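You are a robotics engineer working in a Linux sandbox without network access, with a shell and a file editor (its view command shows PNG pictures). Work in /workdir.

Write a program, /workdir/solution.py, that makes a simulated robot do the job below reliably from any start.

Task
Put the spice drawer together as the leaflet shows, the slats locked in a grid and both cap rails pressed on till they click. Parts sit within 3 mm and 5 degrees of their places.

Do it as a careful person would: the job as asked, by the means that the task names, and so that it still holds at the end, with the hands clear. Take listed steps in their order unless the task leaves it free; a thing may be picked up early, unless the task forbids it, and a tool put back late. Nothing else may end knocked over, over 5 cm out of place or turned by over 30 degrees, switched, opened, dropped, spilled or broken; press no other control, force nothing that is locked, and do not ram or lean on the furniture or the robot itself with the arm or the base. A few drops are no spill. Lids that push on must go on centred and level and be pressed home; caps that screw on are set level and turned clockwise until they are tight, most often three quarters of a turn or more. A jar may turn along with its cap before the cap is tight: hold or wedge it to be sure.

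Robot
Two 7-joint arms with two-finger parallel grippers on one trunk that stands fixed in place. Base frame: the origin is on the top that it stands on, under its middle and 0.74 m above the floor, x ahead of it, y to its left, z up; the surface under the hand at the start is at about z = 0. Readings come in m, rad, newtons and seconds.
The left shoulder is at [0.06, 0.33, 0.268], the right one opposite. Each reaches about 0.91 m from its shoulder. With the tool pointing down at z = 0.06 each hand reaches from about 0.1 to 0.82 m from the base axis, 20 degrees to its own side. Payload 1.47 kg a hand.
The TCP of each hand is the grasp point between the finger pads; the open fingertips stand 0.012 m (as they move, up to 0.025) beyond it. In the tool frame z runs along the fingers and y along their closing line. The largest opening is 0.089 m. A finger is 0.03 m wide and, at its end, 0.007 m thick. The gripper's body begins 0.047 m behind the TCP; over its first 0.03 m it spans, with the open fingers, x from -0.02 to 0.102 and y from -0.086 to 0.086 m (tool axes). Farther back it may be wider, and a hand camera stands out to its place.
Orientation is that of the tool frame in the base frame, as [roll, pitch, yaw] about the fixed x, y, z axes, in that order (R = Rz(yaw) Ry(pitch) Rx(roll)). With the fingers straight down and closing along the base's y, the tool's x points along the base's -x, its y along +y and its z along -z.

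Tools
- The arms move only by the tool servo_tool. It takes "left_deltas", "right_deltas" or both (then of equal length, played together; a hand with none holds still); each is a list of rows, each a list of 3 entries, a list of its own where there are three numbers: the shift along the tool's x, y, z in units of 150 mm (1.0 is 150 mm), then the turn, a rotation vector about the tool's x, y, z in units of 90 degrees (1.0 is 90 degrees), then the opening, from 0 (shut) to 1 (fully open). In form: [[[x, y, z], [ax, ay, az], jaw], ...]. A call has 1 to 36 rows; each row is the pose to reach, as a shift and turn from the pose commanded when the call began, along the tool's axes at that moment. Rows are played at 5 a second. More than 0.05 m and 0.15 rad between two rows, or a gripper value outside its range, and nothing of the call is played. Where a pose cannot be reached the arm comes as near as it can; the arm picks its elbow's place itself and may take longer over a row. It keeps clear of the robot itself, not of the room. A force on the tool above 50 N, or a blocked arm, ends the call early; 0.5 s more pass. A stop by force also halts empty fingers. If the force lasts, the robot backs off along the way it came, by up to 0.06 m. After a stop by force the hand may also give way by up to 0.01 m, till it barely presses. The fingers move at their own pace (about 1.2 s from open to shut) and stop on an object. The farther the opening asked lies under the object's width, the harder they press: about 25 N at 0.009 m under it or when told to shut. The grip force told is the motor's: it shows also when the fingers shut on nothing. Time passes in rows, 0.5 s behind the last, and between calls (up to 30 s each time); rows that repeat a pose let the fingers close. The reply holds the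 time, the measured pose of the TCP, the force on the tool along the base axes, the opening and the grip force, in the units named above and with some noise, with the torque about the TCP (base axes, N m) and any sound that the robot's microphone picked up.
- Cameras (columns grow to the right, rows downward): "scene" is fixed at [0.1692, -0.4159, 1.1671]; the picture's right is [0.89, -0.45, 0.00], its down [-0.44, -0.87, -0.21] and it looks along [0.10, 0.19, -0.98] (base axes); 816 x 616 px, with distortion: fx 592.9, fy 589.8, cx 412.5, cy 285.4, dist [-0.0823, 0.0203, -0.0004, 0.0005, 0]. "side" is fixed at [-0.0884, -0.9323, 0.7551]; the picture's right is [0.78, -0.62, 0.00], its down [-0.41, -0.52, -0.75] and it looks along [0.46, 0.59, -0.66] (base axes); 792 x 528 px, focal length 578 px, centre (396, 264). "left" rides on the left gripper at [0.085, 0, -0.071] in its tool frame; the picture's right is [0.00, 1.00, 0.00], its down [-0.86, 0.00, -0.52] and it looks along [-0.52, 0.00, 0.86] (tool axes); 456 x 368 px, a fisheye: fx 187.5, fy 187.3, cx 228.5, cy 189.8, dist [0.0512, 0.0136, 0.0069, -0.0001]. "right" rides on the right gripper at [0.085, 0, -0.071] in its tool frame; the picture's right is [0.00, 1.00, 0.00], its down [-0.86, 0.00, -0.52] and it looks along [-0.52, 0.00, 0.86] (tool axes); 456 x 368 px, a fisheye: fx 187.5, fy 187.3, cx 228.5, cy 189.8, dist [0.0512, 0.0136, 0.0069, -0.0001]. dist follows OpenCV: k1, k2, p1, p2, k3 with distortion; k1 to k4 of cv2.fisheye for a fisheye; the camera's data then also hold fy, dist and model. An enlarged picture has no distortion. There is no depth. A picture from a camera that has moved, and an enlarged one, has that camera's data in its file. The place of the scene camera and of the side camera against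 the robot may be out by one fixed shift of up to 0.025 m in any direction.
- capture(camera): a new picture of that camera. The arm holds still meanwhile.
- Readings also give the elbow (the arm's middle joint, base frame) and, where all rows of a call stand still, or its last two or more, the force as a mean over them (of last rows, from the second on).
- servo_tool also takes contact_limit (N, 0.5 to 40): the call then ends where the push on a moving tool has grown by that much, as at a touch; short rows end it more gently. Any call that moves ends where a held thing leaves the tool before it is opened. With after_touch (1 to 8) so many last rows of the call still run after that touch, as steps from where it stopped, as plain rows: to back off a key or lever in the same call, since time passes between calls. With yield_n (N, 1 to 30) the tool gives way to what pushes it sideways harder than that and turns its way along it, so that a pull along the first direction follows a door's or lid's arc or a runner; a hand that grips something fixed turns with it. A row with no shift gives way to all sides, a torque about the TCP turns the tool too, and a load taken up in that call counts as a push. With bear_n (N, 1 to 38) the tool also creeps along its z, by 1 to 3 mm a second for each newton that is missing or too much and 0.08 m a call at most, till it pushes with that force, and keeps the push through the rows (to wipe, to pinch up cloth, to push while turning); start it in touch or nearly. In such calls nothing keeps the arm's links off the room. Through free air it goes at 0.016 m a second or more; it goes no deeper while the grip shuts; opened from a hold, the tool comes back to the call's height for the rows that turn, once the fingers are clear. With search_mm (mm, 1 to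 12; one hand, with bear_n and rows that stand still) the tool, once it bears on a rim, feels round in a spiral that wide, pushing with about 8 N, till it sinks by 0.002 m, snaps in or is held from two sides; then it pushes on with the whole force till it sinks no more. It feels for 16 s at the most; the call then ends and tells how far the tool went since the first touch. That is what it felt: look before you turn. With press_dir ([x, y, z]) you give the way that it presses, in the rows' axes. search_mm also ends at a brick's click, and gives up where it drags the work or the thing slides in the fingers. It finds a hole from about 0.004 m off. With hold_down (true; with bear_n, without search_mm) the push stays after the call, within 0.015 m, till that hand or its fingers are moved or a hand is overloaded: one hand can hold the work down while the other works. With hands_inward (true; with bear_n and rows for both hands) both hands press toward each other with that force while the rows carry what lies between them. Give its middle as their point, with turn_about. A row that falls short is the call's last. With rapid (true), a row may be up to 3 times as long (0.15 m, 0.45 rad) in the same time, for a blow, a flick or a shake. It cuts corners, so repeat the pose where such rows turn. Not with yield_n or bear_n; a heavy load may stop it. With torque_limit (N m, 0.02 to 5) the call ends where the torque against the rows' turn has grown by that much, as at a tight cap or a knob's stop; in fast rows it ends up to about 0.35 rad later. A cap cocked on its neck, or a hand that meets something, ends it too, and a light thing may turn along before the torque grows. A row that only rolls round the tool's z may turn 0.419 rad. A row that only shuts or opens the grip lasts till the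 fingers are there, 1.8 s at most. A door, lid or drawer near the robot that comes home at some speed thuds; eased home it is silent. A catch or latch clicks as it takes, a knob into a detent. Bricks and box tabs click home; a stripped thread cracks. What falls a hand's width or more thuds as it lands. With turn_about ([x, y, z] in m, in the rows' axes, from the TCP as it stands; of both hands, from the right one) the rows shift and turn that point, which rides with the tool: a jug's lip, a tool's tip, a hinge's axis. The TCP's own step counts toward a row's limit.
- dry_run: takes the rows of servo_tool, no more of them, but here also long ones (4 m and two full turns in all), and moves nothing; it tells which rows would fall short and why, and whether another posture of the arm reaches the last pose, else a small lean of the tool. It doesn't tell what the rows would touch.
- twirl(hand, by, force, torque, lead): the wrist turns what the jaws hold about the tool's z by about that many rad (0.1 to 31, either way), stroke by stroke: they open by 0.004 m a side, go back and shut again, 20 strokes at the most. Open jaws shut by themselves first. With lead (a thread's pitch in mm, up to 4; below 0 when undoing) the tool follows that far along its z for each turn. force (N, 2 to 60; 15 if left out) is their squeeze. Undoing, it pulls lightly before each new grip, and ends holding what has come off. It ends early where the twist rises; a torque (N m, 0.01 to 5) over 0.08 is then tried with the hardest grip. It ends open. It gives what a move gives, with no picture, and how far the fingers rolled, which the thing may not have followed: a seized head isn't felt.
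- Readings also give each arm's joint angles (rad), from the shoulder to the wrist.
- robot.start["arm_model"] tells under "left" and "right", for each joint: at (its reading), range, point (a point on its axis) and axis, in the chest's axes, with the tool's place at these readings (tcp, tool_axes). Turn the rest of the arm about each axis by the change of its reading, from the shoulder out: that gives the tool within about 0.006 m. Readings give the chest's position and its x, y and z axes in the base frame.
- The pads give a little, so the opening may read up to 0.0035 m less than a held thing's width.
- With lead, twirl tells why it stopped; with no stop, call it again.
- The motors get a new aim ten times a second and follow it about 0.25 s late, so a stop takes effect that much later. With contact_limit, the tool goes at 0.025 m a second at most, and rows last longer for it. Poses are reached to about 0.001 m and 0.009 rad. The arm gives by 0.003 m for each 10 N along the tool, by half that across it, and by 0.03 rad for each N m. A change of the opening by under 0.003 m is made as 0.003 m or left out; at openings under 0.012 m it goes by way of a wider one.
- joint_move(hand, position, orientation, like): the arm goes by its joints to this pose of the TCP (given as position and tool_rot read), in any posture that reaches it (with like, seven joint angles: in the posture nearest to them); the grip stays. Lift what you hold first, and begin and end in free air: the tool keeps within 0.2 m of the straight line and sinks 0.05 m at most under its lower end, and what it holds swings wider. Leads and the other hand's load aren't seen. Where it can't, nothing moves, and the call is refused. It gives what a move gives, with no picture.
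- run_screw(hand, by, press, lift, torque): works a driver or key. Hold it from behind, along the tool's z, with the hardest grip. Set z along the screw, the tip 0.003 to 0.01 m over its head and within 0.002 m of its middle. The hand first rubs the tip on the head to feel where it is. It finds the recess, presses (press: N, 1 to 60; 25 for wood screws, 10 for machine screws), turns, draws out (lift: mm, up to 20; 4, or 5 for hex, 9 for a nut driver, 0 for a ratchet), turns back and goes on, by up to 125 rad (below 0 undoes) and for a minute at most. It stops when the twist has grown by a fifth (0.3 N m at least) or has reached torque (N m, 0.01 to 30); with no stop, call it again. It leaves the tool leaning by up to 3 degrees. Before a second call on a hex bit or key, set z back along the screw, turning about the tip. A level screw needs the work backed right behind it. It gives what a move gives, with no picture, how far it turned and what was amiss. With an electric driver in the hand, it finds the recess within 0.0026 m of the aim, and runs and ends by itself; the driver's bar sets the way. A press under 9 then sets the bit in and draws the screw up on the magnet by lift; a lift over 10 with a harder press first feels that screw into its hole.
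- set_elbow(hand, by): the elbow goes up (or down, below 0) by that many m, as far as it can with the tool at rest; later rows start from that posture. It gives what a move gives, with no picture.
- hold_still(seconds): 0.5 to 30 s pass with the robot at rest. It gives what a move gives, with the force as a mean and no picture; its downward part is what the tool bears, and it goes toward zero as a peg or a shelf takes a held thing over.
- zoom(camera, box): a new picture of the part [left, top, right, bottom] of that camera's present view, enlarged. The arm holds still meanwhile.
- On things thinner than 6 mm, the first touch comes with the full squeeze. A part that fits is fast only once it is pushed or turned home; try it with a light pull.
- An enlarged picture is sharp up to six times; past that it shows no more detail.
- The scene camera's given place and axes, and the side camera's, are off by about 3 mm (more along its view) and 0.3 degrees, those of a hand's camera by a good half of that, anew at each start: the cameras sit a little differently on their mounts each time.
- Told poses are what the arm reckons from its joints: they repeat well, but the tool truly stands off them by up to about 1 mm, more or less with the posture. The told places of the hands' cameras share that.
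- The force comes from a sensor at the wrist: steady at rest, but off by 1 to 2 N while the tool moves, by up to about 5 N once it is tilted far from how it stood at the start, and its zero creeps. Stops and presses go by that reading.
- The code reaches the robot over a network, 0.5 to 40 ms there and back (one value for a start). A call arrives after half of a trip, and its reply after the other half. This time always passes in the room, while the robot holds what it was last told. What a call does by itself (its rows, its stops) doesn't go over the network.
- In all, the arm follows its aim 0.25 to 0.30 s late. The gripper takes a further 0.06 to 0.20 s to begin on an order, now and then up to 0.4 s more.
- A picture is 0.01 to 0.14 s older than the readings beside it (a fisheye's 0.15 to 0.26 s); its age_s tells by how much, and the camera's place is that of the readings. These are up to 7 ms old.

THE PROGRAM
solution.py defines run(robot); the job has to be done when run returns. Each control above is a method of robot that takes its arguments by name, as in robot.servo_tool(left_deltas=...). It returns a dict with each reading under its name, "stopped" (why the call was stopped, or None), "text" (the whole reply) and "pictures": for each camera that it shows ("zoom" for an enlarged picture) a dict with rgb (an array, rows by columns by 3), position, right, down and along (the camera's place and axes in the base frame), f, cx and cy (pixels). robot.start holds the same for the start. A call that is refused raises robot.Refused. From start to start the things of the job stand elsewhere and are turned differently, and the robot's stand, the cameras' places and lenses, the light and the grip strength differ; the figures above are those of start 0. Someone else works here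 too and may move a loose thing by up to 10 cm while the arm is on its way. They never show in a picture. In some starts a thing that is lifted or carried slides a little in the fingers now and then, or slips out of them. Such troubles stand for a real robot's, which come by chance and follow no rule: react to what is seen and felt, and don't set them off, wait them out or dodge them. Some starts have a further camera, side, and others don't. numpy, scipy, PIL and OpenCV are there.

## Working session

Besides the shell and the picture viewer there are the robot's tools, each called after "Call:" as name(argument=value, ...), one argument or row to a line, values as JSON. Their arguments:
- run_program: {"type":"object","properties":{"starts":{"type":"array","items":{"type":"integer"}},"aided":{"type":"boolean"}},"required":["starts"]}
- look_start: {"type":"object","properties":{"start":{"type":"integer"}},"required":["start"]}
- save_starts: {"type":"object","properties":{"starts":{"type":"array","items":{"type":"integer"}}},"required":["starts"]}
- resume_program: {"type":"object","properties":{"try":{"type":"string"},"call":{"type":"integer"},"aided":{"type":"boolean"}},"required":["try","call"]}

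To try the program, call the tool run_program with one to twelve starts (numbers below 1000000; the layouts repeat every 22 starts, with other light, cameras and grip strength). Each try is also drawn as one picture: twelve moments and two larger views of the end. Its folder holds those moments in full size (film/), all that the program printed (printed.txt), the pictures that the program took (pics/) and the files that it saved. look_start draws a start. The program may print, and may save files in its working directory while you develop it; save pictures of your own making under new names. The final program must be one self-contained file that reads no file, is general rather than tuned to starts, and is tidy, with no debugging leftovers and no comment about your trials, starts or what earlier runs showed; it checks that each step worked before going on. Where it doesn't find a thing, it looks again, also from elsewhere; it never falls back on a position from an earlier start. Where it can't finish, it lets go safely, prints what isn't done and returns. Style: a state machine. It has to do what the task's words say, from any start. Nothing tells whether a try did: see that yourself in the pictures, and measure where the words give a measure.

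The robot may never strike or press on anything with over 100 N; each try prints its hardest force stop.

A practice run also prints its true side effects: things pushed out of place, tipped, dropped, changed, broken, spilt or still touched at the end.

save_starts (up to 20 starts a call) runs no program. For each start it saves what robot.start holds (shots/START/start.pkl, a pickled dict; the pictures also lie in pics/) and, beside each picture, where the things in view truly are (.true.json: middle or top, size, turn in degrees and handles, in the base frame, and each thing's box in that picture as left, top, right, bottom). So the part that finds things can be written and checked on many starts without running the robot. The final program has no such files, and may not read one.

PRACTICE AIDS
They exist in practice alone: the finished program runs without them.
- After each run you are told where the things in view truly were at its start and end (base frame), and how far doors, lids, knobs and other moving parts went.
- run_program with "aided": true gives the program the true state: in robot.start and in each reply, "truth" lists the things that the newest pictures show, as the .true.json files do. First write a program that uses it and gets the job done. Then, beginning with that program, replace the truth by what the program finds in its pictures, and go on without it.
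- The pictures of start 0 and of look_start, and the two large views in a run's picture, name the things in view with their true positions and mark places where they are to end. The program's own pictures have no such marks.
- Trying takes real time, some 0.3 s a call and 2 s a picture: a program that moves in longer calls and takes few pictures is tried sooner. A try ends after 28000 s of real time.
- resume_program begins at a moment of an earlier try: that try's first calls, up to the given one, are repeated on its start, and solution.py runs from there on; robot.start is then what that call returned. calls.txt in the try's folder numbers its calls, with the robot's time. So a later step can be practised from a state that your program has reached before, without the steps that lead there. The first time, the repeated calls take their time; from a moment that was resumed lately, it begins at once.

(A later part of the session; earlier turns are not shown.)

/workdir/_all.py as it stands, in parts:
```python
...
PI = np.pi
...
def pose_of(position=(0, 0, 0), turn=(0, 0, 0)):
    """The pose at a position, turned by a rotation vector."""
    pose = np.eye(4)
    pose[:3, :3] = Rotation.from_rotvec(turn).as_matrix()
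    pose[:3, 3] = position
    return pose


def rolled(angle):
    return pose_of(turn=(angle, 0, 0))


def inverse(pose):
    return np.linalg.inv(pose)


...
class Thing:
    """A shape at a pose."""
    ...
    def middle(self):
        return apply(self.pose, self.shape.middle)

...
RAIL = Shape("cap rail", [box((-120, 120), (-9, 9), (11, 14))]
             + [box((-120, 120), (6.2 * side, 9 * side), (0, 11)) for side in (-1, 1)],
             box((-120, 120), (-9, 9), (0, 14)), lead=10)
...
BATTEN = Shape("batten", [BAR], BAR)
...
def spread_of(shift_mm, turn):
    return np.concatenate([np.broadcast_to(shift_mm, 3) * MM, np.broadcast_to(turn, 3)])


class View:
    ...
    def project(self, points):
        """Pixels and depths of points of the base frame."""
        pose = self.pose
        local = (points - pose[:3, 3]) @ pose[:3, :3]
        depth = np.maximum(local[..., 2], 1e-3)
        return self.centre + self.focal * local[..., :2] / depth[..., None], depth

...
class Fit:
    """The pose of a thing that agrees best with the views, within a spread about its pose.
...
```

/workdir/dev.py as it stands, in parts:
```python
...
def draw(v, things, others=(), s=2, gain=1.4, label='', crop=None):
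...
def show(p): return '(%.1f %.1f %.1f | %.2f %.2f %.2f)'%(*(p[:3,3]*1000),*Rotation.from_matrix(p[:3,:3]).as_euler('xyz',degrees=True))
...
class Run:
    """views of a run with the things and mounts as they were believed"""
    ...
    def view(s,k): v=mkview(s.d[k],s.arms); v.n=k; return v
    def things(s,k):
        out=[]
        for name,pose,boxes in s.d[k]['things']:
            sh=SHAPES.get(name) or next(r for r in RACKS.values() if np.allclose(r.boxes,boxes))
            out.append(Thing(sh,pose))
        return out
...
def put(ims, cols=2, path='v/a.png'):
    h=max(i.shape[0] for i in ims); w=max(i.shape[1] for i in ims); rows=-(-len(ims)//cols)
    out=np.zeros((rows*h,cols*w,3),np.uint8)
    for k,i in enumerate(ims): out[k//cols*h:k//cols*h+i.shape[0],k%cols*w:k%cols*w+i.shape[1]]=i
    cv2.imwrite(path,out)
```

```bash
cd /workdir; cat src/b_shapes.py; cat src/d_search.py
```

```text
# ---------------------------------------------------------------- the kit and the gripper (mm)

PANEL_AT = 105.0
SHORT_AT = (-67.5, 0.0, 67.5)
LONG_AT = (33.5, -33.5)
WALL_AT = 138.0
FLOOR_TOP, PANEL_TOP, WALL_TOP, RAIL_FOOT, RACK_FOOT = 8.0, 78.0, 90.0, 79.0, 5.0
LEAD_IN = 1.3


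def between_slots(ends, slots, widen=0.0):
    """The ranges that are left between two ends by slots, each given as (middle, width)."""
    cuts = [middle + side * (width / 2 + widen) for middle, width in slots for side in (-1, 1)]
    cuts = sorted(cuts + list(ends))
    return list(zip(cuts[::2], cuts[1::2]))


def slotted(half_length, slots, y, root, mouth):
    """A strip from height root to height mouth, cut by slots that widen at the mouth."""
    ends, neck = (-half_length, half_length), mouth - 3 * np.sign(mouth - root)
    return ([box(x, y, (root, neck)) for x in between_slots(ends, slots)]
            + [box(x, y, (neck, mouth)) for x in between_slots(ends, slots, LEAD_IN)])


def frame_shape():
    grooves = [(side * PANEL_AT, 13) for side in (-1, 1)] + [(x, 7) for x in LONG_AT]
    boxes = [box((-120, 120), (-144, 144), (2, FLOOR_TOP))]
    mat_and_runners = [box((-135, 135), (-165, 165), (0, 2))]
    for side in (-1, 1):
        boxes += [box((-120, 120), (137 * side, 144 * side), (FLOOR_TOP, WALL_TOP))]
        boxes += slotted(120, grooves, (132 * side, 137 * side), FLOOR_TOP, WALL_TOP)
        mat_and_runners += [box((-112, 112), (144 * side, 150 * side), (25, 60))]
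    return Shape("frame", boxes, box((-120, 120), (-144, 144), (2, WALL_TOP)), mat_and_runners, 7)


def rack_shape(low, high):
    """The two combs that hold a part upright, in the part's axes; low and high are its faces."""
    pieces = [((low - 21, high + 21), (-RACK_FOOT, 0)), ((low - 21, low - 0.5), (0, 18)),
              ((high + 0.5, high + 21), (0, 18))]
    boxes = [box((38 * side, 62 * side), y, z) for side in (-1, 1) for y, z in pieces]
    return Shape("rack", boxes, boxes[0])


SHORT_SLOTS = [(y, 7) for y in SHORT_AT]
PANEL = [box((-136, 136), (-6, 2), (0, 70))] + slotted(136, SHORT_SLOTS, (2, 6), 0, 70)
FACE = box((-155, 155), (-34, -18), (0, 100))
FACING = ([box((-110, 110), (-18, -6), (0, 64)), box((-155, 155), (-32, -18), (0, 100))]
          + [box((-155, 155), (-34, -32), z) for z in ((0, 22), (78, 100))]
          + [box((125 * side, 155 * side), (-34, -32), (22, 78)) for side in (-1, 1)])
KNOB = box((-13, 13), (-50, -34), (37, 63))

FRAME = frame_shape()
BACK = Shape("back panel", PANEL, box((-136, 136), (-6, 6), (0, 70)))
FRONT = Shape("front", PANEL + FACING, FACE, [KNOB], aside=0,
              handles=[box((-136, 136), (-18, 6), (0, 70)), KNOB])
SHORT = Shape("short slat", [box((-101.5, 101.5), (-3, 3), (0, 27))]
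              + slotted(101.5, [(x, 7) for x in LONG_AT], (-3, 3), 27, 54),
              box((-101.5, 101.5), (-3, 3), (0, 54)))
LONG = Shape("long slat", [box((-136, 136), (-3, 3), (27, 54))]
             + slotted(136, SHORT_SLOTS, (-3, 3), 27, 0), box((-136, 136), (-3, 3), (0, 54)),
             lead=35)
RAIL = Shape("cap rail", [box((-120, 120), (-9, 9), (11, 14))]
             + [box((-120, 120), (6.2 * side, 9 * side), (0, 11)) for side in (-1, 1)],
             box((-120, 120), (-9, 9), (0, 14)), lead=10)
BAR = box((-80, 80), (-4, 4), (0, 21))
BATTEN = Shape("batten", [BAR], BAR)
RACKS = {BACK: rack_shape(-6, 6), FRONT: rack_shape(-34, 6), SHORT: rack_shape(-3, 3),
         LONG: rack_shape(-3, 3)}
SHEET = box((-210, 210), (-1, 1), (0, 297))
LEAFLET = Shape("leaflet", [SHEET], SHEET, [box((-208, 208), (3, 40), (30, 240))], 6, roll=-0.51)
TABLE = Obstacle(np.eye(4), np.array([box((-500, 1200), (-1200, 1200), (-100, 0))]))
FARTHEST = 0.72  # no hand or load goes farther ahead of the base
BEYOND = Obstacle(pose_of((FARTHEST, 0, 0)), np.array([box((0, 200), (-1200, 1200), (0, 1200))]))
PILLAR = np.array([box((-65, 65), (-65, 65), (0, 380))])
UPPER_ARM = np.array([box((-55, 55), (-125, 125), (200, 340)),
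                      box((-200, 65), (-90, 90), (340, 680))])

FULL_OPENING = 0.089
CAMERA = np.array([[0, -0.855, -0.519, 0.085],
                   [1, 0, 0, 0],
                   [0, -0.519, 0.855, -0.071],
                   [0, 0, 0, 1]])


def tip_reach(opening):
    """How far the fingertips stand beyond the TCP at an opening."""
    return np.interp(opening / MM, (0, 27, 55, 72, 89), (25, 24, 20.5, 17, 11.5)) * MM


def finger_boxes(opening):
    half, tip = opening / MM / 2, tip_reach(opening) / MM
    knuckle = 55 + 0.75 * half
    return np.array([piece for side in (-1, 1) for piece in (
        box((-15.5, 15.5), (side * half, side * (half + 7)), (tip - 9, tip)),
        box((-15.5, 15.5), (side * half, side * (half + 13)), (tip - 40, tip - 9)),
        box((-15, 15), (side * (half + 3), side * (half + 24)), (tip - 72, tip - 38)),
        box((-9, 9), (side * (half + 10), side * knuckle), (tip - 100, tip - 54)))])


PALM = np.array([box((-26, 26), (-53, 53), (-100, -47)), box((-38, 38), (-53, 53), (-190, -100))])
HOUSING = np.array([box((26, 111), (-17, 17), (-130, -66)), box((-65, -26), (-20, 20), (-125, -80)),
                    box((-60, 60), (-60, 60), (-300, -190))])


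def hand_boxes(opening):
    return np.concatenate([finger_boxes(opening), PALM, HOUSING])


# ---------------------------------------------------------------- finding things

TURN_BINS = 16  # directions of edges that a sketch tells apart
CHANCE = 0.15  # how often a point meets an edge by chance
SHARP = 1.5  # px
CREASE = 0.4  # the weight of an edge between two seen faces, against an outline's
SUNK = 10.0  # the penalty for a point inside something known
CELL = 0.003  # the grid of the map of heights
IN_SIGHT = 0.2


def in_sight(points, views):
    """Which of the points lie well under one of the cameras."""
    eyes = np.array([view.pose[:2, 3] for view in views])
    return np.linalg.norm(points[..., None, :2] - eyes, axis=-1).min(axis=-1) < IN_SIGHT


class Sketch:
    """The straight edges of a view that neither the known things nor their print account for."""

    def __init__(self, view, known):
        self.view, self.pose = view, view.pose.astype(np.float32)
        starts, ways = view.segments[:, 0], view.segments[:, 1] - view.segments[:, 0]
        probes = starts[:, None] + np.linspace(0.15, 0.85, 4)[:, None] * ways[:, None]
        aside = 2.5 * unit(ways)[:, None, ::-1] * (-1, 1)
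        rays = view.rays(np.array([probes - aside, probes, probes + aside])).reshape(-1, 3)
        printed = [thing for thing in known if thing.shape is LEAFLET]
        solid = Solid(view.gripper, *[thing.placed for thing in printed + known])
        faces = solid.first_hit(view.pose[:3, 3], rays)[1].reshape(3, len(starts), 4)
        busy = 3 * (len(view.gripper[1]) + len(printed) * len(LEAFLET.boxes))
        taken = (faces != faces[1]).any(axis=0) | ((faces[1] >= 0) & (faces[1] < busy))
        self.free = taken.mean(axis=1) < 0.7
        self.remoteness = np.ones((TURN_BINS, *view.image.shape[:2]), np.uint8)
        turns = np.floor(np.arctan2(ways[:, 1], ways[:, 0]) * TURN_BINS / PI - 0.5).astype(int)
        for number, layer in enumerate(self.remoteness):
            chosen = view.segments[self.free & ((number - turns) % TURN_BINS < 2)]
            cv2.polylines(layer, list(np.round(16 * chosen).astype(np.int32)), False, 0, shift=4)
            layer[:] = np.minimum(4 * cv2.distanceTransform(layer, cv2.DIST_L2, 3), 255)

    def evidence(self, points, tangents, blur):
        """How much speaks for (above 0) or against an edge within blur px of each point."""
        view, turn = self.view, self.pose[:3, :3]
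        local = turn.T @ (points - self.pose[:3, 3]).reshape(-1, 3).T
        u, v = local[:2] / np.maximum(local[2], 1e-3)
        column, row = (view.focal * w + float(c + 0.5) for w, c in zip((u, v), view.centre))
        inside = np.nonzero((column > 2) & (column < view.size[0] - 2)
                            & (row > 2) & (row < view.size[1] - 2))[0]
        way = turn.T @ np.broadcast_to(tangents, points.shape).reshape(-1, 3)[inside].T
        angle = np.arctan2(way[1] - v[inside] * way[2], way[0] - u[inside] * way[2])
        worth = np.exp(-0.5 * (np.arange(256) / 4 / blur) ** 2) - CHANCE
        result = np.zeros(len(u), np.float32)
        cells = (np.floor(angle * TURN_BINS / PI).astype(int) % TURN_BINS,
                 row[inside].astype(int), column[inside].astype(int))
        result[inside] = worth[self.remoteness[cells]]
        return result.reshape(points.shape[:-1])


def lines_in_space(sketches, sloping):
    """The edges that several sketches agree on, best first: (ends, sketch's and segment's number).

    An edge counts for more where the sketches show that it goes on beyond its ends.
    """
    rises = np.arange(-0.45, 0.46, 0.025) if sloping else np.zeros(1)
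    height, rise = (grid.ravel() for grid in np.meshgrid(np.arange(0, 0.125, 0.003), rises))
    shares, found = np.linspace(-0.875, 1.875, 12, dtype=np.float32)[:, None], []
    for number, sketch in enumerate(sketches):
        eye, rays = sketch.pose[:3, 3], sketch.view.rays(sketch.view.segments)
        rays = rays / np.maximum(-rays[..., 2:], 1e-3)
        flat = eye + rays * (eye[2] - 0.04)
        lengths = np.linalg.norm(flat[:, 1] - flat[:, 0], axis=1)
        chosen = np.nonzero(sketch.free & (lengths > (0.04 if sloping else 0.025))
                            & in_sight(flat.mean(axis=1), [other.view for other in sketches]))[0]
        for batch in np.array_split(chosen, 1 + len(chosen) * len(height) // 5000):
            levels = height[:, None] + rise[:, None] * lengths[batch, None, None] * (-0.5, 0.5)
            ends = (eye + rays[batch, None] * (eye[2] - levels[..., None])).astype(np.float32)
            ways = ends[:, :, 1:] - ends[:, :, :1]
            points = ends[:, :, :1] + shares * ways
            scores = sum(other.evidence(points, ways, SHARP)
                         for other in sketches if other is not sketch)
            thirds = scores.reshape(*levels.shape[:2], 3, 4).mean(axis=3)
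            before, scores, beyond = np.moveaxis(thirds, 2, 0)
            scores += np.clip(before, 0, scores) + np.clip(beyond, 0, scores)
            scores *= levels.min(axis=2) > -0.003
            for k, score, level, end in zip(batch, scores, levels, ends):
                for _ in range(2):
                    best = np.argmax(score)
                    if score[best] > 0.8:
                        found.append((score[best] * lengths[k], end[best].astype(float), number, k))
                    score[np.abs(level.mean(axis=1) - level[best].mean()) < 0.012] = 0
    return [entry[1:] for entry in sorted(found, key=lambda entry: -entry[0])]


def distinct(lines):
    """The lines without those that lie along an earlier one."""
    kept = np.zeros((0, 2, 3))
    for ends in lines:
        offsets = ends - kept.mean(axis=1)[:, None]
        aside = np.linalg.norm(np.cross(offsets, unit(kept[:, 1:] - kept[:, :1])), axis=2)
        near = np.linalg.norm(offsets.mean(axis=1), axis=1) < 0.08
        if not (near & (aside.max(axis=1) < 0.002)).any():
            kept = np.concatenate([kept, ends[None]])
    return kept


def slid(poses, span, step):
    """The poses, each slid lengthwise in steps up to a span either way."""
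    slides = np.linspace(-span, span, 2 + int(2 * span / step))[:, None, None, None]
    return (poses + slides * poses[:, :, :1] * (0, 0, 0, 1)).reshape(-1, 4, 4)


def look_alikes(shape, pose):
    """The other poses in which a part has the same outline."""
    middle = pose_of(shape.core.mean(axis=0))
    return [pose @ middle @ rolled(roll) @ pose_of(turn=(0, 0, flip)) @ inverse(middle)
            for roll in np.arange(0, 2 * PI, PI / 2 if shape is RAIL else PI)
            for flip in (0, PI)[:1 + shape.sided]][1:]


def squared(shape, pose):
    """The pose, rolled about the middle of its uppermost side till it lies squarely."""
    top = pose_of(shape.core.mean(axis=0) + np.round(pose[2, :3]) * np.ptp(shape.core, axis=0) / 2)
    return pose @ top @ rolled(-cant(pose)) @ inverse(top)


class Finder:
    """Looks in some views for things beside those that are known.

    They are taken to stand upright, unless they may have fallen from a pose before; that pose
    then decides between look-alikes where the views cannot.
    """

    def __init__(self, views, known, before=None):
        self.views, self.known, self.before, self.fallen = views, [], before, before is not None
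        eyes = np.array([view.pose[:2, 3] for view in views])
        self.origin, corner = eyes.min(axis=0) - 2 * IN_SIGHT, eyes.max(axis=0) + 2 * IN_SIGHT
        self.grid, self.relief = [np.arange(*ends, CELL) for ends in zip(self.origin, corner)], 0
        self.take_in(known)
        self.lines = lines_in_space(self.sketches, self.fallen)

    def take_in(self, things):
        """Counts things as known: maps their heights and sketches what is left unexplained."""
        self.known += things
        self.sketches = [Sketch(view, self.known) for view in self.views]
        solid = Solid(*[(thing.pose, thing.shape.body) for thing in things])
        eye, (xs, ys) = np.array([0, 0, 100.0]), self.grid
        shares = [solid.first_hit(eye, np.column_stack([x + 0 * ys, ys, 0 * ys]) - eye)[0]
                  for x in xs]
        self.relief = np.maximum(eye[2] * (1 - np.array(shares)), self.relief)

    def rough_scores(self, shape, count, poses, blur):
        """For each pose, how well the sketches bear out so many of the shape's edge points, less
        a penalty for those that would lie in something known."""
        if len(poses) > 4000:
            return np.concatenate([self.rough_scores(shape, count, half, blur)
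                                   for half in np.array_split(poses, 2)])
        index = np.random.default_rng(0).permutation(len(shape.points))[:count]
        own, tangents, outward, poses = (array.astype(np.float32) for array in (
            shape.points[index], shape.tangents[index], shape.outward[index], poses))
        turns, places = poses[:, :3, :3].transpose(0, 2, 1), poses[:, None, :3, 3]
        inner = np.clip(own, shape.core[0] + CELL, shape.core[1] - CELL) @ turns + places
        cells = (inner[..., :2] - self.origin) / CELL + 0.5
        cells = np.clip(cells, 0, np.array(self.relief.shape) - 1)
        sunk = inner[..., 2] < self.relief[tuple(np.moveaxis(cells.astype(int), 2, 0))] - CELL
        scores = -SUNK * sunk.sum(axis=1)
        points, tangents = own @ turns + places, tangents @ turns
        for sketch in self.sketches:
            near = np.nonzero(sketch.view.inside(sketch.view.project(poses[:, :3, 3])[0], -100))[0]
            eyes = np.einsum("nij,nj->ni", turns[near], sketch.pose[:3, 3] - poses[near, :3, 3])
            fronts = sum((eyes[:, None, k] - own[:, k]) * outward[:, k] > 0 for k in range(3))
            facing = np.where(shape.convex[index], fronts == 1, 0) + CREASE * (fronts == 2)
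            evidence = sketch.evidence(points[near], tangents[near], blur)
            scores[near] += (evidence * facing).sum(axis=1)
        return scores

    def ranked(self, shape, poses, blur, count):
        """So many of the poses with the best rough score, without those much like a better one."""
        poses = poses[np.argsort(-self.rough_scores(shape, 40, poses, blur))[:2000]]
        kept, marks = [], np.zeros((0, 2, 3))
        for pose in poses[np.argsort(-self.rough_scores(shape, 200, poses, blur))]:
            mark = apply(pose, shape.core)
            apart = np.linalg.norm(marks - mark, axis=2).max(axis=1)
            if (len(kept) < count and (apart > 2 * blur * MM).all()
                    and (apart < 0.06).sum() < count / 4):
                kept, marks = kept + [pose], np.concatenate([marks, mark[None]])
        return np.array(kept).reshape(-1, 4, 4)

    def climbed(self, shape, poses, blur):
        """The poses after a random climb in their rough score."""
        random, middle = np.random.default_rng(0), pose_of(shape.core.mean(axis=0))
        stride = blur * spread_of((1, 0.4, 0.4), (0.012, 0.004, 0.004))
        for _ in range(5):
            steps = random.normal(size=(24, 6)) * stride * (np.arange(24) > 0)[:, None]
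            trials = poses[:, None] @ [middle @ pose_of(step[:3], step[3:]) @ inverse(middle)
                                       for step in steps]
            scores = self.rough_scores(shape, 100, trials.reshape(-1, 4, 4), blur)
            poses = trials[np.arange(len(poses)), scores.reshape(-1, 24).argmax(axis=1)]
        return poses

    def candidates(self, shape):
        """Poses, the likeliest first, at which a long edge of the shape's core lies on a line."""
        rolls = np.arange(0, 2 * PI, PI / 18) if self.fallen else [shape.roll]
        edges = np.array([pose_of(turn=(0, 0, flip)) @ rolled(roll) @ pose_of((0, -y, -z))
                          for flip in (0, PI)[:1 + shape.sided] for roll in rolls
                          for y in shape.core[:, 1] for z in shape.core[:, 2]])
        section, found = np.unique(shape.corners[:, 1:], axis=0), np.zeros((0, 4, 4))
        lines = [ends for ends, number, k in self.lines if self.sketches[number].free[k]]
        for start, end in distinct(lines[:600]):
            way = unit(end - start)
            spare = np.ptp(shape.core[:, 0]) + 0.01 - np.linalg.norm(end - start)
            poses = (pose_of((start + end) / 2, (0, 0, np.arctan2(way[1], way[0])))
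                     @ pose_of(turn=(0, -np.arcsin(way[2]), 0)) @ edges)
            feet = (poses[:, 2, 1:3] @ section.T).min(axis=1) + poses[:, 2, 3]
            if spare > 0 and len(found) < 150000:
                poses = poses[(feet > -0.006) & (self.fallen | (feet < 0.012))]
                poses = slid(poses, spare / 2, 0.01 if self.fallen else 0.004)
                found = np.concatenate([found, poses])
        found = found[in_sight(found[:, :3, 3], self.views)]
        for blur, count in ((5, 60), (3, 30), (SHARP, 20)) if self.fallen else ():
            found = self.climbed(shape, self.ranked(shape, found, blur, count), blur)
        return self.ranked(shape, found, SHARP, 12)

    def merit(self, shape, fit):
        """How much speaks for a fit; nothing, if the thing would float or stick in another."""
        solid, table = Solid((fit.pose, shape.boxes)), (raised(TABLE.pose, -0.003), TABLE.boxes)
        firm = [thing for thing in self.known if thing.shape not in RACKS.values()]
        gap = solid.gap(solid_of([*self.known, TABLE]))
        if (not fit.good or fit.seen < 60 or gap > (0.005 if shape in (RAIL, BATTEN) else 0.012)
                or solid.gap(solid_of(firm, table)) < -0.004):
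            return 0
        turned = angle_between(self.before, fit.pose) if self.fallen else 0
        return fit.seen * fit.support ** 4 * np.exp(-0.5 * (gap / 0.006) ** 2 - 0.03 * turned)

    def fit_from(self, shape, pose, shift, turn):
        return Fit(Thing(shape, pose), self.views, self.known, spread_of(shift, turn))

    def best_fit(self, shape, poses):
        """The fit with most merit that starts from one of the poses, or None."""
        fits, turn = [], (0.05, 0.02, 0.01) if self.fallen else (0.015, 0.01, 0.01)
        for pose in poses:
            fit = self.fit_from(shape, pose, 2.5, turn)
            if fit.support > 0.33 and not fit.sure:
                pose, = self.ranked(shape, slid(fit.pose[None], shape.high[0], 0.003), SHARP, 1)
                fit = max(fit, self.fit_from(shape, pose, 2.5, turn), key=lambda f: f.evidence)
            alikes = look_alikes(shape, fit.pose) if fit.support > 0.33 and self.fallen else ()
            rivals = [self.fit_from(shape, pose, 1.5, (0.04, 0.006, 0.006)) for pose in alikes]
            fits += [fit for fit in [fit] + rivals if self.merit(shape, fit)]
            if any(fit.sure for fit in fits):
                break
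        return max(fits, default=None, key=lambda f: (1 + 0.2 * f.sure) * self.merit(shape, f))

    def settled(self, shape, fit):
        """The pose of a fit, not in the table, and squared unless the views speak against that.

        They tell little about the lean of a part on edge, whose foot is in its own shadow.
        """
        if abs(cant(fit.pose)) < 0.3:
            square = self.fit_from(shape, squared(shape, fit.pose), 1.5, (0.001, 0.006, 0.006))
            if square.support > fit.support - BENEFIT * (1 + 2.5 * abs(fit.pose[2, 2])):
                fit = square
        return raised(fit.pose, max(0, -apply(fit.pose, shape.corners)[:, 2].min()))

    def find(self, shapes, sure=False, hints=()):
        """Those of the shapes that the views show, or surely show; hints are poses to try first."""
        found = []
        for shape in shapes:
            fit = self.best_fit(shape, [*hints, *self.candidates(shape)][:4 if sure else None])
            if fit and (fit.sure or not sure):
                found.append(Thing(shape, self.settled(shape, fit)))
                self.take_in(found[-1:])
        return found
```

```bash
cd /workdir; python - <<'E'
from dev import *
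r=Run('runs/037_start5'); ims=[]
for k in (114,117,121,129):
    v=r.view(k); T=r.things(121); L=[t for t in T if t.shape is RAIL]
    im=draw(v,L if k>117 else [],T,s=2,label=str(k)); f=640/im.shape[1]; ims.append(cv2.resize(im,None,fx=f,fy=f))
put(ims)
E
cat src/c_vision.py
```

```text
# ---------------------------------------------------------------- pictures and edge fitting

EDGE_CONTRAST = 0.02  # the slope of brightness, against brightness, at which an edge counts half
DARK = 30  # added to brightness, so that the grain in dark parts does not pass for edges
BENEFIT = 0.04  # the support that a fit may lack and still be preferred for its plainer pose


def spread_of(shift_mm, turn):
    return np.concatenate([np.broadcast_to(shift_mm, 3) * MM, np.broadcast_to(turn, 3)])


class View:
    """An enlarged picture of a hand's camera; it follows that camera's calibration."""

    def __init__(self, picture, arm):
        self.arm = arm
        self.told = np.eye(4)
        self.told[:3] = np.transpose([picture[k] for k in ("right", "down", "along", "position")])
        self.told[:3, :3] = Rotation.from_matrix(self.told[:3, :3]).as_matrix()
        self.focal = float(picture["f"])
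        self.centre = np.array([picture["cx"], picture["cy"]]) - 0.5
        self.image = picture["rgb"].astype(np.float32)
        self.size = np.array(self.image.shape[1::-1])
        self.gripper = arm.pose, np.concatenate([finger_boxes(arm.width), PALM])

    @property
    def pose(self):
        return self.told @ self.arm.mount

    def project(self, points):
        """Pixels and depths of points of the base frame."""
        pose = self.pose
        local = (points - pose[:3, 3]) @ pose[:3, :3]
        depth = np.maximum(local[..., 2], 1e-3)
        return self.centre + self.focal * local[..., :2] / depth[..., None], depth

    def rays(self, pixels):
        """The rays through pixels, of depth one."""
        flat = (pixels - self.centre) / self.focal
        return np.concatenate([flat, np.ones_like(flat[..., :1])], axis=-1) @ self.pose[:3, :3].T

    def inside(self, pixels, margin=4):
        return ((pixels > margin) & (pixels < self.size - 1 - margin)).all(axis=-1)

    def visible(self, thing, others):
        """Indices of the thing's edge points that this view shows."""
        shape, eye = thing.shape, self.pose[:3, 3]
        points = apply(thing.pose, shape.points + 0.25 * MM * shape.outward)
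        rays = points - eye
        sideways = np.abs((unit(rays) * (shape.tangents @ thing.pose[:3, :3].T)).sum(axis=1)) < 0.95
        chosen = np.nonzero(self.inside(self.project(points)[0]) & sideways)[0]
        chosen = chosen[Solid(thing.placed).first_hit(eye, rays[chosen])[0] > 1]
        hit = solid_of(others, self.gripper).first_hit(eye, rays[chosen])[0]
        return chosen[hit > 1 - 2 * MM / np.linalg.norm(rays[chosen], axis=1)]

    @cached_property
    def segments(self):
        """The picture's straight edges, as pairs of pixels."""
        grey = np.clip(112 * np.log(1 + self.image / DARK).mean(axis=2), 0, 255).astype(np.uint8)
        found = cv2.createLineSegmentDetector(cv2.LSD_REFINE_STD, 0.8, 0.6, 1.0).detect(grey)[0]
        found = np.zeros((0, 2, 2)) if found is None else found.reshape(-1, 2, 2).astype(float)
        return found[np.linalg.norm(found[:, 1] - found[:, 0], axis=1) > 7]

    def edges_near(self, pixels, along, stretch, reach, count=4):
        """Offsets (px, along the normal) and strengths (0 to 1) of the edges near each pixel."""
        normal = along[:, ::-1] * (-1, 1)
        steps = np.arange(-reach - 3, reach + 4)
        sweep = np.linspace(-0.5, 0.5, 7)[:, None] * (stretch[:, None] * along)[:, None]
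        grid = pixels[:, None, None] + steps[:, None, None] * normal[:, None, None] + sweep[:, None]
        grid = grid.reshape(len(pixels), -1, 2).astype(np.float32)
        strip = cv2.remap(self.image, grid, None, cv2.INTER_LINEAR, borderMode=cv2.BORDER_REPLICATE)
        strip = strip.reshape(len(pixels), len(steps), -1, 3).mean(axis=2)
        slope = (2 * (strip[:, 3:-1] - strip[:, 1:-3]) + strip[:, 4:] - strip[:, :-4]) / 8
        slope = np.sqrt((slope ** 2).mean(axis=2))
        before, here, after = slope[:, :-2], slope[:, 1:-1], slope[:, 2:]
        peak = (here >= before) & (here > after)
        offset = steps[3:-3] + 0.5 * (before - after) / np.minimum(before - 2 * here + after, -1e-9)
        faint = EDGE_CONTRAST * (strip[:, 3:-3].mean(axis=2) + DARK)
        strength = np.where(peak, here ** 2 / (here ** 2 + faint ** 2), 0)
        best = np.argsort(-strength * (1 - 0.3 * np.abs(steps[3:-3]) / reach), axis=1)[:, :count]
        return (np.take_along_axis(np.where(peak, offset, 0), best, 1),
                np.take_along_axis(strength, best, 1))


class Match:
    """A thing's visible edge points, each with the edges that the views show near it.

    Offsets are in metres at the point's depth. A step is a shift and a turn of the thing in its
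    own axes, about the pivot; slopes tells how a step moves each point across its edge.
    """

    def __init__(self, thing, views, others, spread, pivot):
        shape, turn = thing.shape, thing.pose[:3, :3]
        rows = [(np.zeros((0, 6)), np.zeros((0, 4)), np.zeros((0, 4)), np.zeros(0),
                 np.zeros(0, int), np.zeros(0, int))]
        for number, view in enumerate(views):
            index = view.visible(thing, others)
            if len(index) == 0:
                continue
            points = apply(thing.pose, shape.points[index])
            pixels, depth = view.project(points)
            ahead = view.project(points + 3 * MM * shape.tangents[index] @ turn.T)[0] - pixels
            along, pixel_size = unit(ahead), depth / view.focal
            normal = along[:, ::-1] * (-1, 1)
            lean = -((pixels - view.centre) * normal).sum(axis=1) / view.focal
            across = np.column_stack([normal, lean]) @ view.pose[:3, :3].T @ turn
            slopes = np.hstack([across, np.cross(shape.points[index] - pivot, across)])
            reach = (2.5 * np.linalg.norm(slopes * spread, axis=1) + MM) / pixel_size
            stretch = np.clip(np.linalg.norm(ahead, axis=1), 4, 14)
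            offsets, strengths = view.edges_near(pixels, along, stretch,
                                                 int(np.clip(reach.max(), 4, 90)))
            rows.append((slopes, offsets * pixel_size[:, None], strengths,
                         np.hypot(0.3 * MM, 0.6 * pixel_size), index, np.full(len(index), number)))
        (self.slopes, self.offsets, self.strengths, self.blur, self.index,
         self.view) = map(np.concatenate, zip(*rows))
        self.crosswise = shape.tangents[self.index, 0] == 0

    def agreement(self, step, slack):
        """How well each point meets each of its edges after a step."""
        miss = self.offsets - (self.slopes @ step)[:, None]
        return self.strengths * np.exp(-0.5 * miss ** 2 / (self.blur ** 2 + slack ** 2)[:, None])

    def best_of(self, steps, slack, spread):
        """The step, of many, that a sample of the points agrees with best."""
        stride = 1 + len(self.blur) // 500
        moves = (steps @ self.slopes[::stride].T).astype(np.float32)
        blur = (2 * (self.blur[::stride] ** 2 + slack ** 2)).astype(np.float32)
        agreement = np.zeros_like(moves)
        for offsets, strengths in zip(*(a[::stride].T.astype(np.float32)
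                                        for a in (self.offsets, self.strengths))):
            misses = (offsets - moves) ** 2 / blur
            np.maximum(agreement, strengths / (1 + misses / 2) ** 2, out=agreement)
        unlikely = 0.5 * ((steps / spread) ** 2).sum(axis=1)
        return steps[np.argmax(stride * agreement.sum(axis=1) - unlikely)]

    def pull(self, step, slack):
        """Each point's wanted offset and its weight, for a least squares step."""
        agreement = self.agreement(step, slack)
        best = agreement.argmax(axis=1)[:, None]
        weight = np.take_along_axis(agreement, best, 1)[:, 0] / (self.blur ** 2 + slack ** 2)
        return np.take_along_axis(self.offsets, best, 1)[:, 0], weight


class Fit:
    """The pose of a thing that agrees best with the views, within a spread about its pose.

    spread holds the doubt in the shift along and the turn about the thing's own axes. support
    is the share of its visible edges that the views show, end_support that of its cross edges;
    cov is the doubt that is left, as a covariance.
    """

    def __init__(self, thing, views, others, spread, pivot=None):
        spread = np.asarray(spread, float)
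        pivot = thing.shape.middle if pivot is None else pivot
        self.pose, self.support, self.end_support, self.seen = thing.pose, 0.0, 0.0, 0
        self.cov, taken = np.diag(spread ** 2), np.zeros(6)
        for narrowing in (1.0, 0.3, 0.0):
            guess = Thing(thing.shape, self.pose)
            self.match = Match(guess, views, others, narrowing * spread, pivot)
            if len(self.match.blur) < 10:
                return
            step = self._search(spread, taken) if narrowing == 1 else np.zeros(6)
            step = self._polish(step, spread, taken, 0)
            taken += step
            self.pose = self.pose @ pose_of(pivot + step[:3], step[3:]) @ pose_of(-pivot)
        agreement = self.match.agreement(step, 0).max(axis=1)
        ends = agreement[self.match.crosswise]
        self.support, self.seen = agreement.mean(), len(agreement)
        self.end_support = ends.sum() / max(len(ends), 4)

    @property
    def good(self):
        return self.support > 0.42 and self.end_support > 0.3

    @property
    def sure(self):
        return self.support > 0.57 and self.end_support > 0.48

    @property
    def evidence(self):
        return self.seen * (self.support - 0.35)

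    def _search(self, spread, taken):
        """A step found by ever closer random trials and by scans along each axis."""
        match, random, step = self.match, np.random.default_rng(0), np.zeros(6)
        size = np.median(np.linalg.norm(match.slopes * spread, axis=1))
        for scale, count in ((1.2, 600), (0.4, 200), (0.15, 100)):
            trials = np.vstack([step, step + scale * spread * random.normal(size=(count, 6))])
            step = match.best_of(trials, 0.15 * scale * size, spread)
        step = self._polish(step, spread, taken, 0.1 * size)
        for axis in range(6):
            trials = np.tile(step, (62, 1))
            trials[1:, axis] = np.linspace(-2.5, 2.5, 61) * spread[axis]
            step = match.best_of(trials, 0.04 * size, spread)
        return step

    def _polish(self, step, spread, taken, slack):
        """The step after a few rounds of weighted least squares."""
        slopes = self.match.slopes
        for _ in range(6):
            wanted, weight = self.match.pull(step, slack)
            weighted = 0.2 * slopes.T * weight
            stiffness = weighted @ slopes + np.diag(spread ** -2.0)
            step = np.linalg.solve(stiffness, weighted @ wanted - taken / spread ** 2)
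        self.cov = np.linalg.inv(stiffness)
        return step


def fit_mounts(frame, views, others):
    """Finds how the cameras sit on the hands, and the frame's pose, from views all round it."""
    arms = list(dict.fromkeys(view.arm for view in views))
    pivot, wobble = frame.shape.middle, np.diag(spread_of(0.3, 0.001) ** 2)
    prior = np.concatenate([spread_of((5, 5, 0.3), (0.001, 0.001, 0.02))]
                           + [spread_of((1.5, 1.5, 3), 0.003)] * len(arms)) ** -2.0
    for spread in (spread_of(3, 0.006), spread_of(1, 0.003)):
        middle = frame.pose @ pose_of(pivot)
        stiffness = np.diag(prior)
        pull = -prior * np.concatenate([(0, 0, frame.pose[2, 3], 0, 0, 0)]
                                       + [step_between(np.eye(4), arm.mount) for arm in arms])
        for view in views:
            fit = Fit(frame, [view], others, spread)
            lever, first = transport(inverse(middle) @ view.pose), 6 + 6 * arms.index(view.arm)
            slopes = np.eye(6, len(prior))
            slopes[:, first:first + 6] = -lever
            weighted = slopes.T @ np.linalg.inv(fit.cov + lever @ wobble @ lever.T)
            stiffness += weighted @ slopes
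            pull += weighted @ step_between(middle, fit.pose @ pose_of(pivot))
        steps = [pose_of(*step) for step in np.linalg.solve(stiffness, pull).reshape(-1, 2, 3)]
        frame.pose = levelled(middle @ steps[0] @ pose_of(-pivot))
        for arm, step in zip(arms, steps[1:]):
            arm.mount = arm.mount @ step
```

View /workdir/v/a.png

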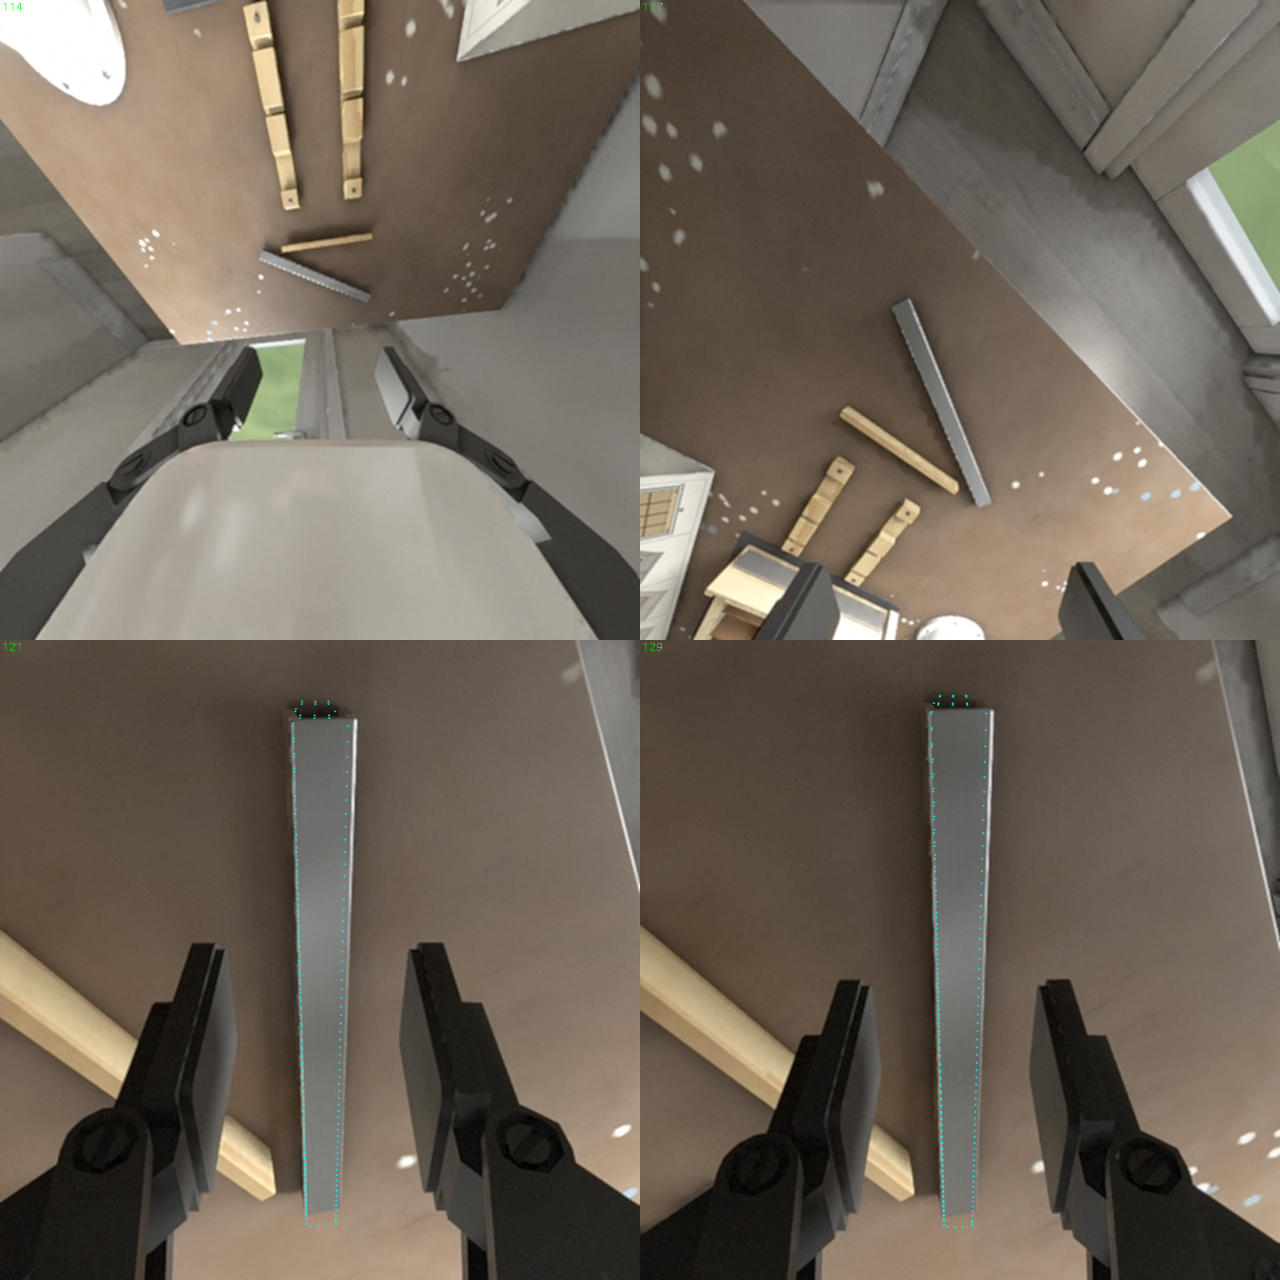

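```bash
cd /workdir; python - <<'E'
from dev import *
r=Run('runs/037_start5'); ims=[]
V=[r.view(k) for k in range(114,121)]; T=r.things(114)
print([ (t.shape.name,show(t.pose)) for t in T if t.shape in (RAIL,BATTEN)])
for roll,z in ((0,0),(PI/2,0),(-PI/2,0),(PI,0)):
    m=pose_of(RAIL.core.mean(axis=0))
    p=pose_of((0.3095,-0.652,0.007 if abs(np.cos(roll))>0.5 else 0.009),(0,0,np.radians(-29.5)))@rolled(roll)@inverse(m)
    for sp in (spread_of((3,2,0.3) if abs(np.cos(roll))>0.5 else (3,0.3,2),(0.001,0.003,0.006)),spread_of(1.5,(0.001,0.006,0.006))):
        f=Fit(Thing(RAIL,p),V,T,sp); print(roll,show(f.pose),'%.2f %.2f %d merit %.0f'%(f.support,f.end_support,f.seen,f.seen*f.support**4))
        if roll==0 and sp[2]<0.001: best=f.pose
t=Thing(RAIL,best)
for v in V[:6]:
    c=v.project(t.middle[None])[0][0].astype(int); s=8
    im=draw(v,[t],T,s=s,label=str(v.n)); x,y=c*s; im=im[max(0,y-200):y+200,max(0,x-200):x+200]; ims.append(im)
put(ims,3)
E
```

```text
[('batten', '(330.6 229.5 0.5 | 0.00 -0.03 -179.87)'), ('batten', '(330.4 -590.8 0.2 | -0.01 -0.16 0.09)'), ('cap rail', '(329.5 276.8 0.4 | -0.00 -0.18 -159.75)')]
0 (308.7 -653.7 0.3 | -0.00 -0.02 -29.42) 0.65 0.61 1344 merit 235
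0 (308.0 -653.2 2.6 | -0.00 0.05 -29.46) 0.67 0.52 1344 merit 269
1.5707963267948966 (315.9 -646.6 8.7 | 89.99 -0.05 -29.65) 0.60 0.42 1688 merit 226
1.5707963267948966 (313.2 -645.2 6.4 | 89.99 -0.03 -29.63) 0.62 0.47 1689 merit 247
-1.5707963267948966 (309.0 -658.8 8.7 | -90.00 -0.08 -29.75) 0.57 0.42 1805 merit 189
-1.5707963267948966 (306.3 -657.3 6.2 | -90.00 -0.02 -29.73) 0.58 0.54 1803 merit 210
3.141592653589793 (309.9 -653.7 14.5 | 179.99 -0.02 -29.56) 0.46 0.38 2616 merit 118
3.141592653589793 (309.3 -653.5 17.4 | 179.99 -0.10 -29.58) 0.47 0.43 2616 merit 128
```

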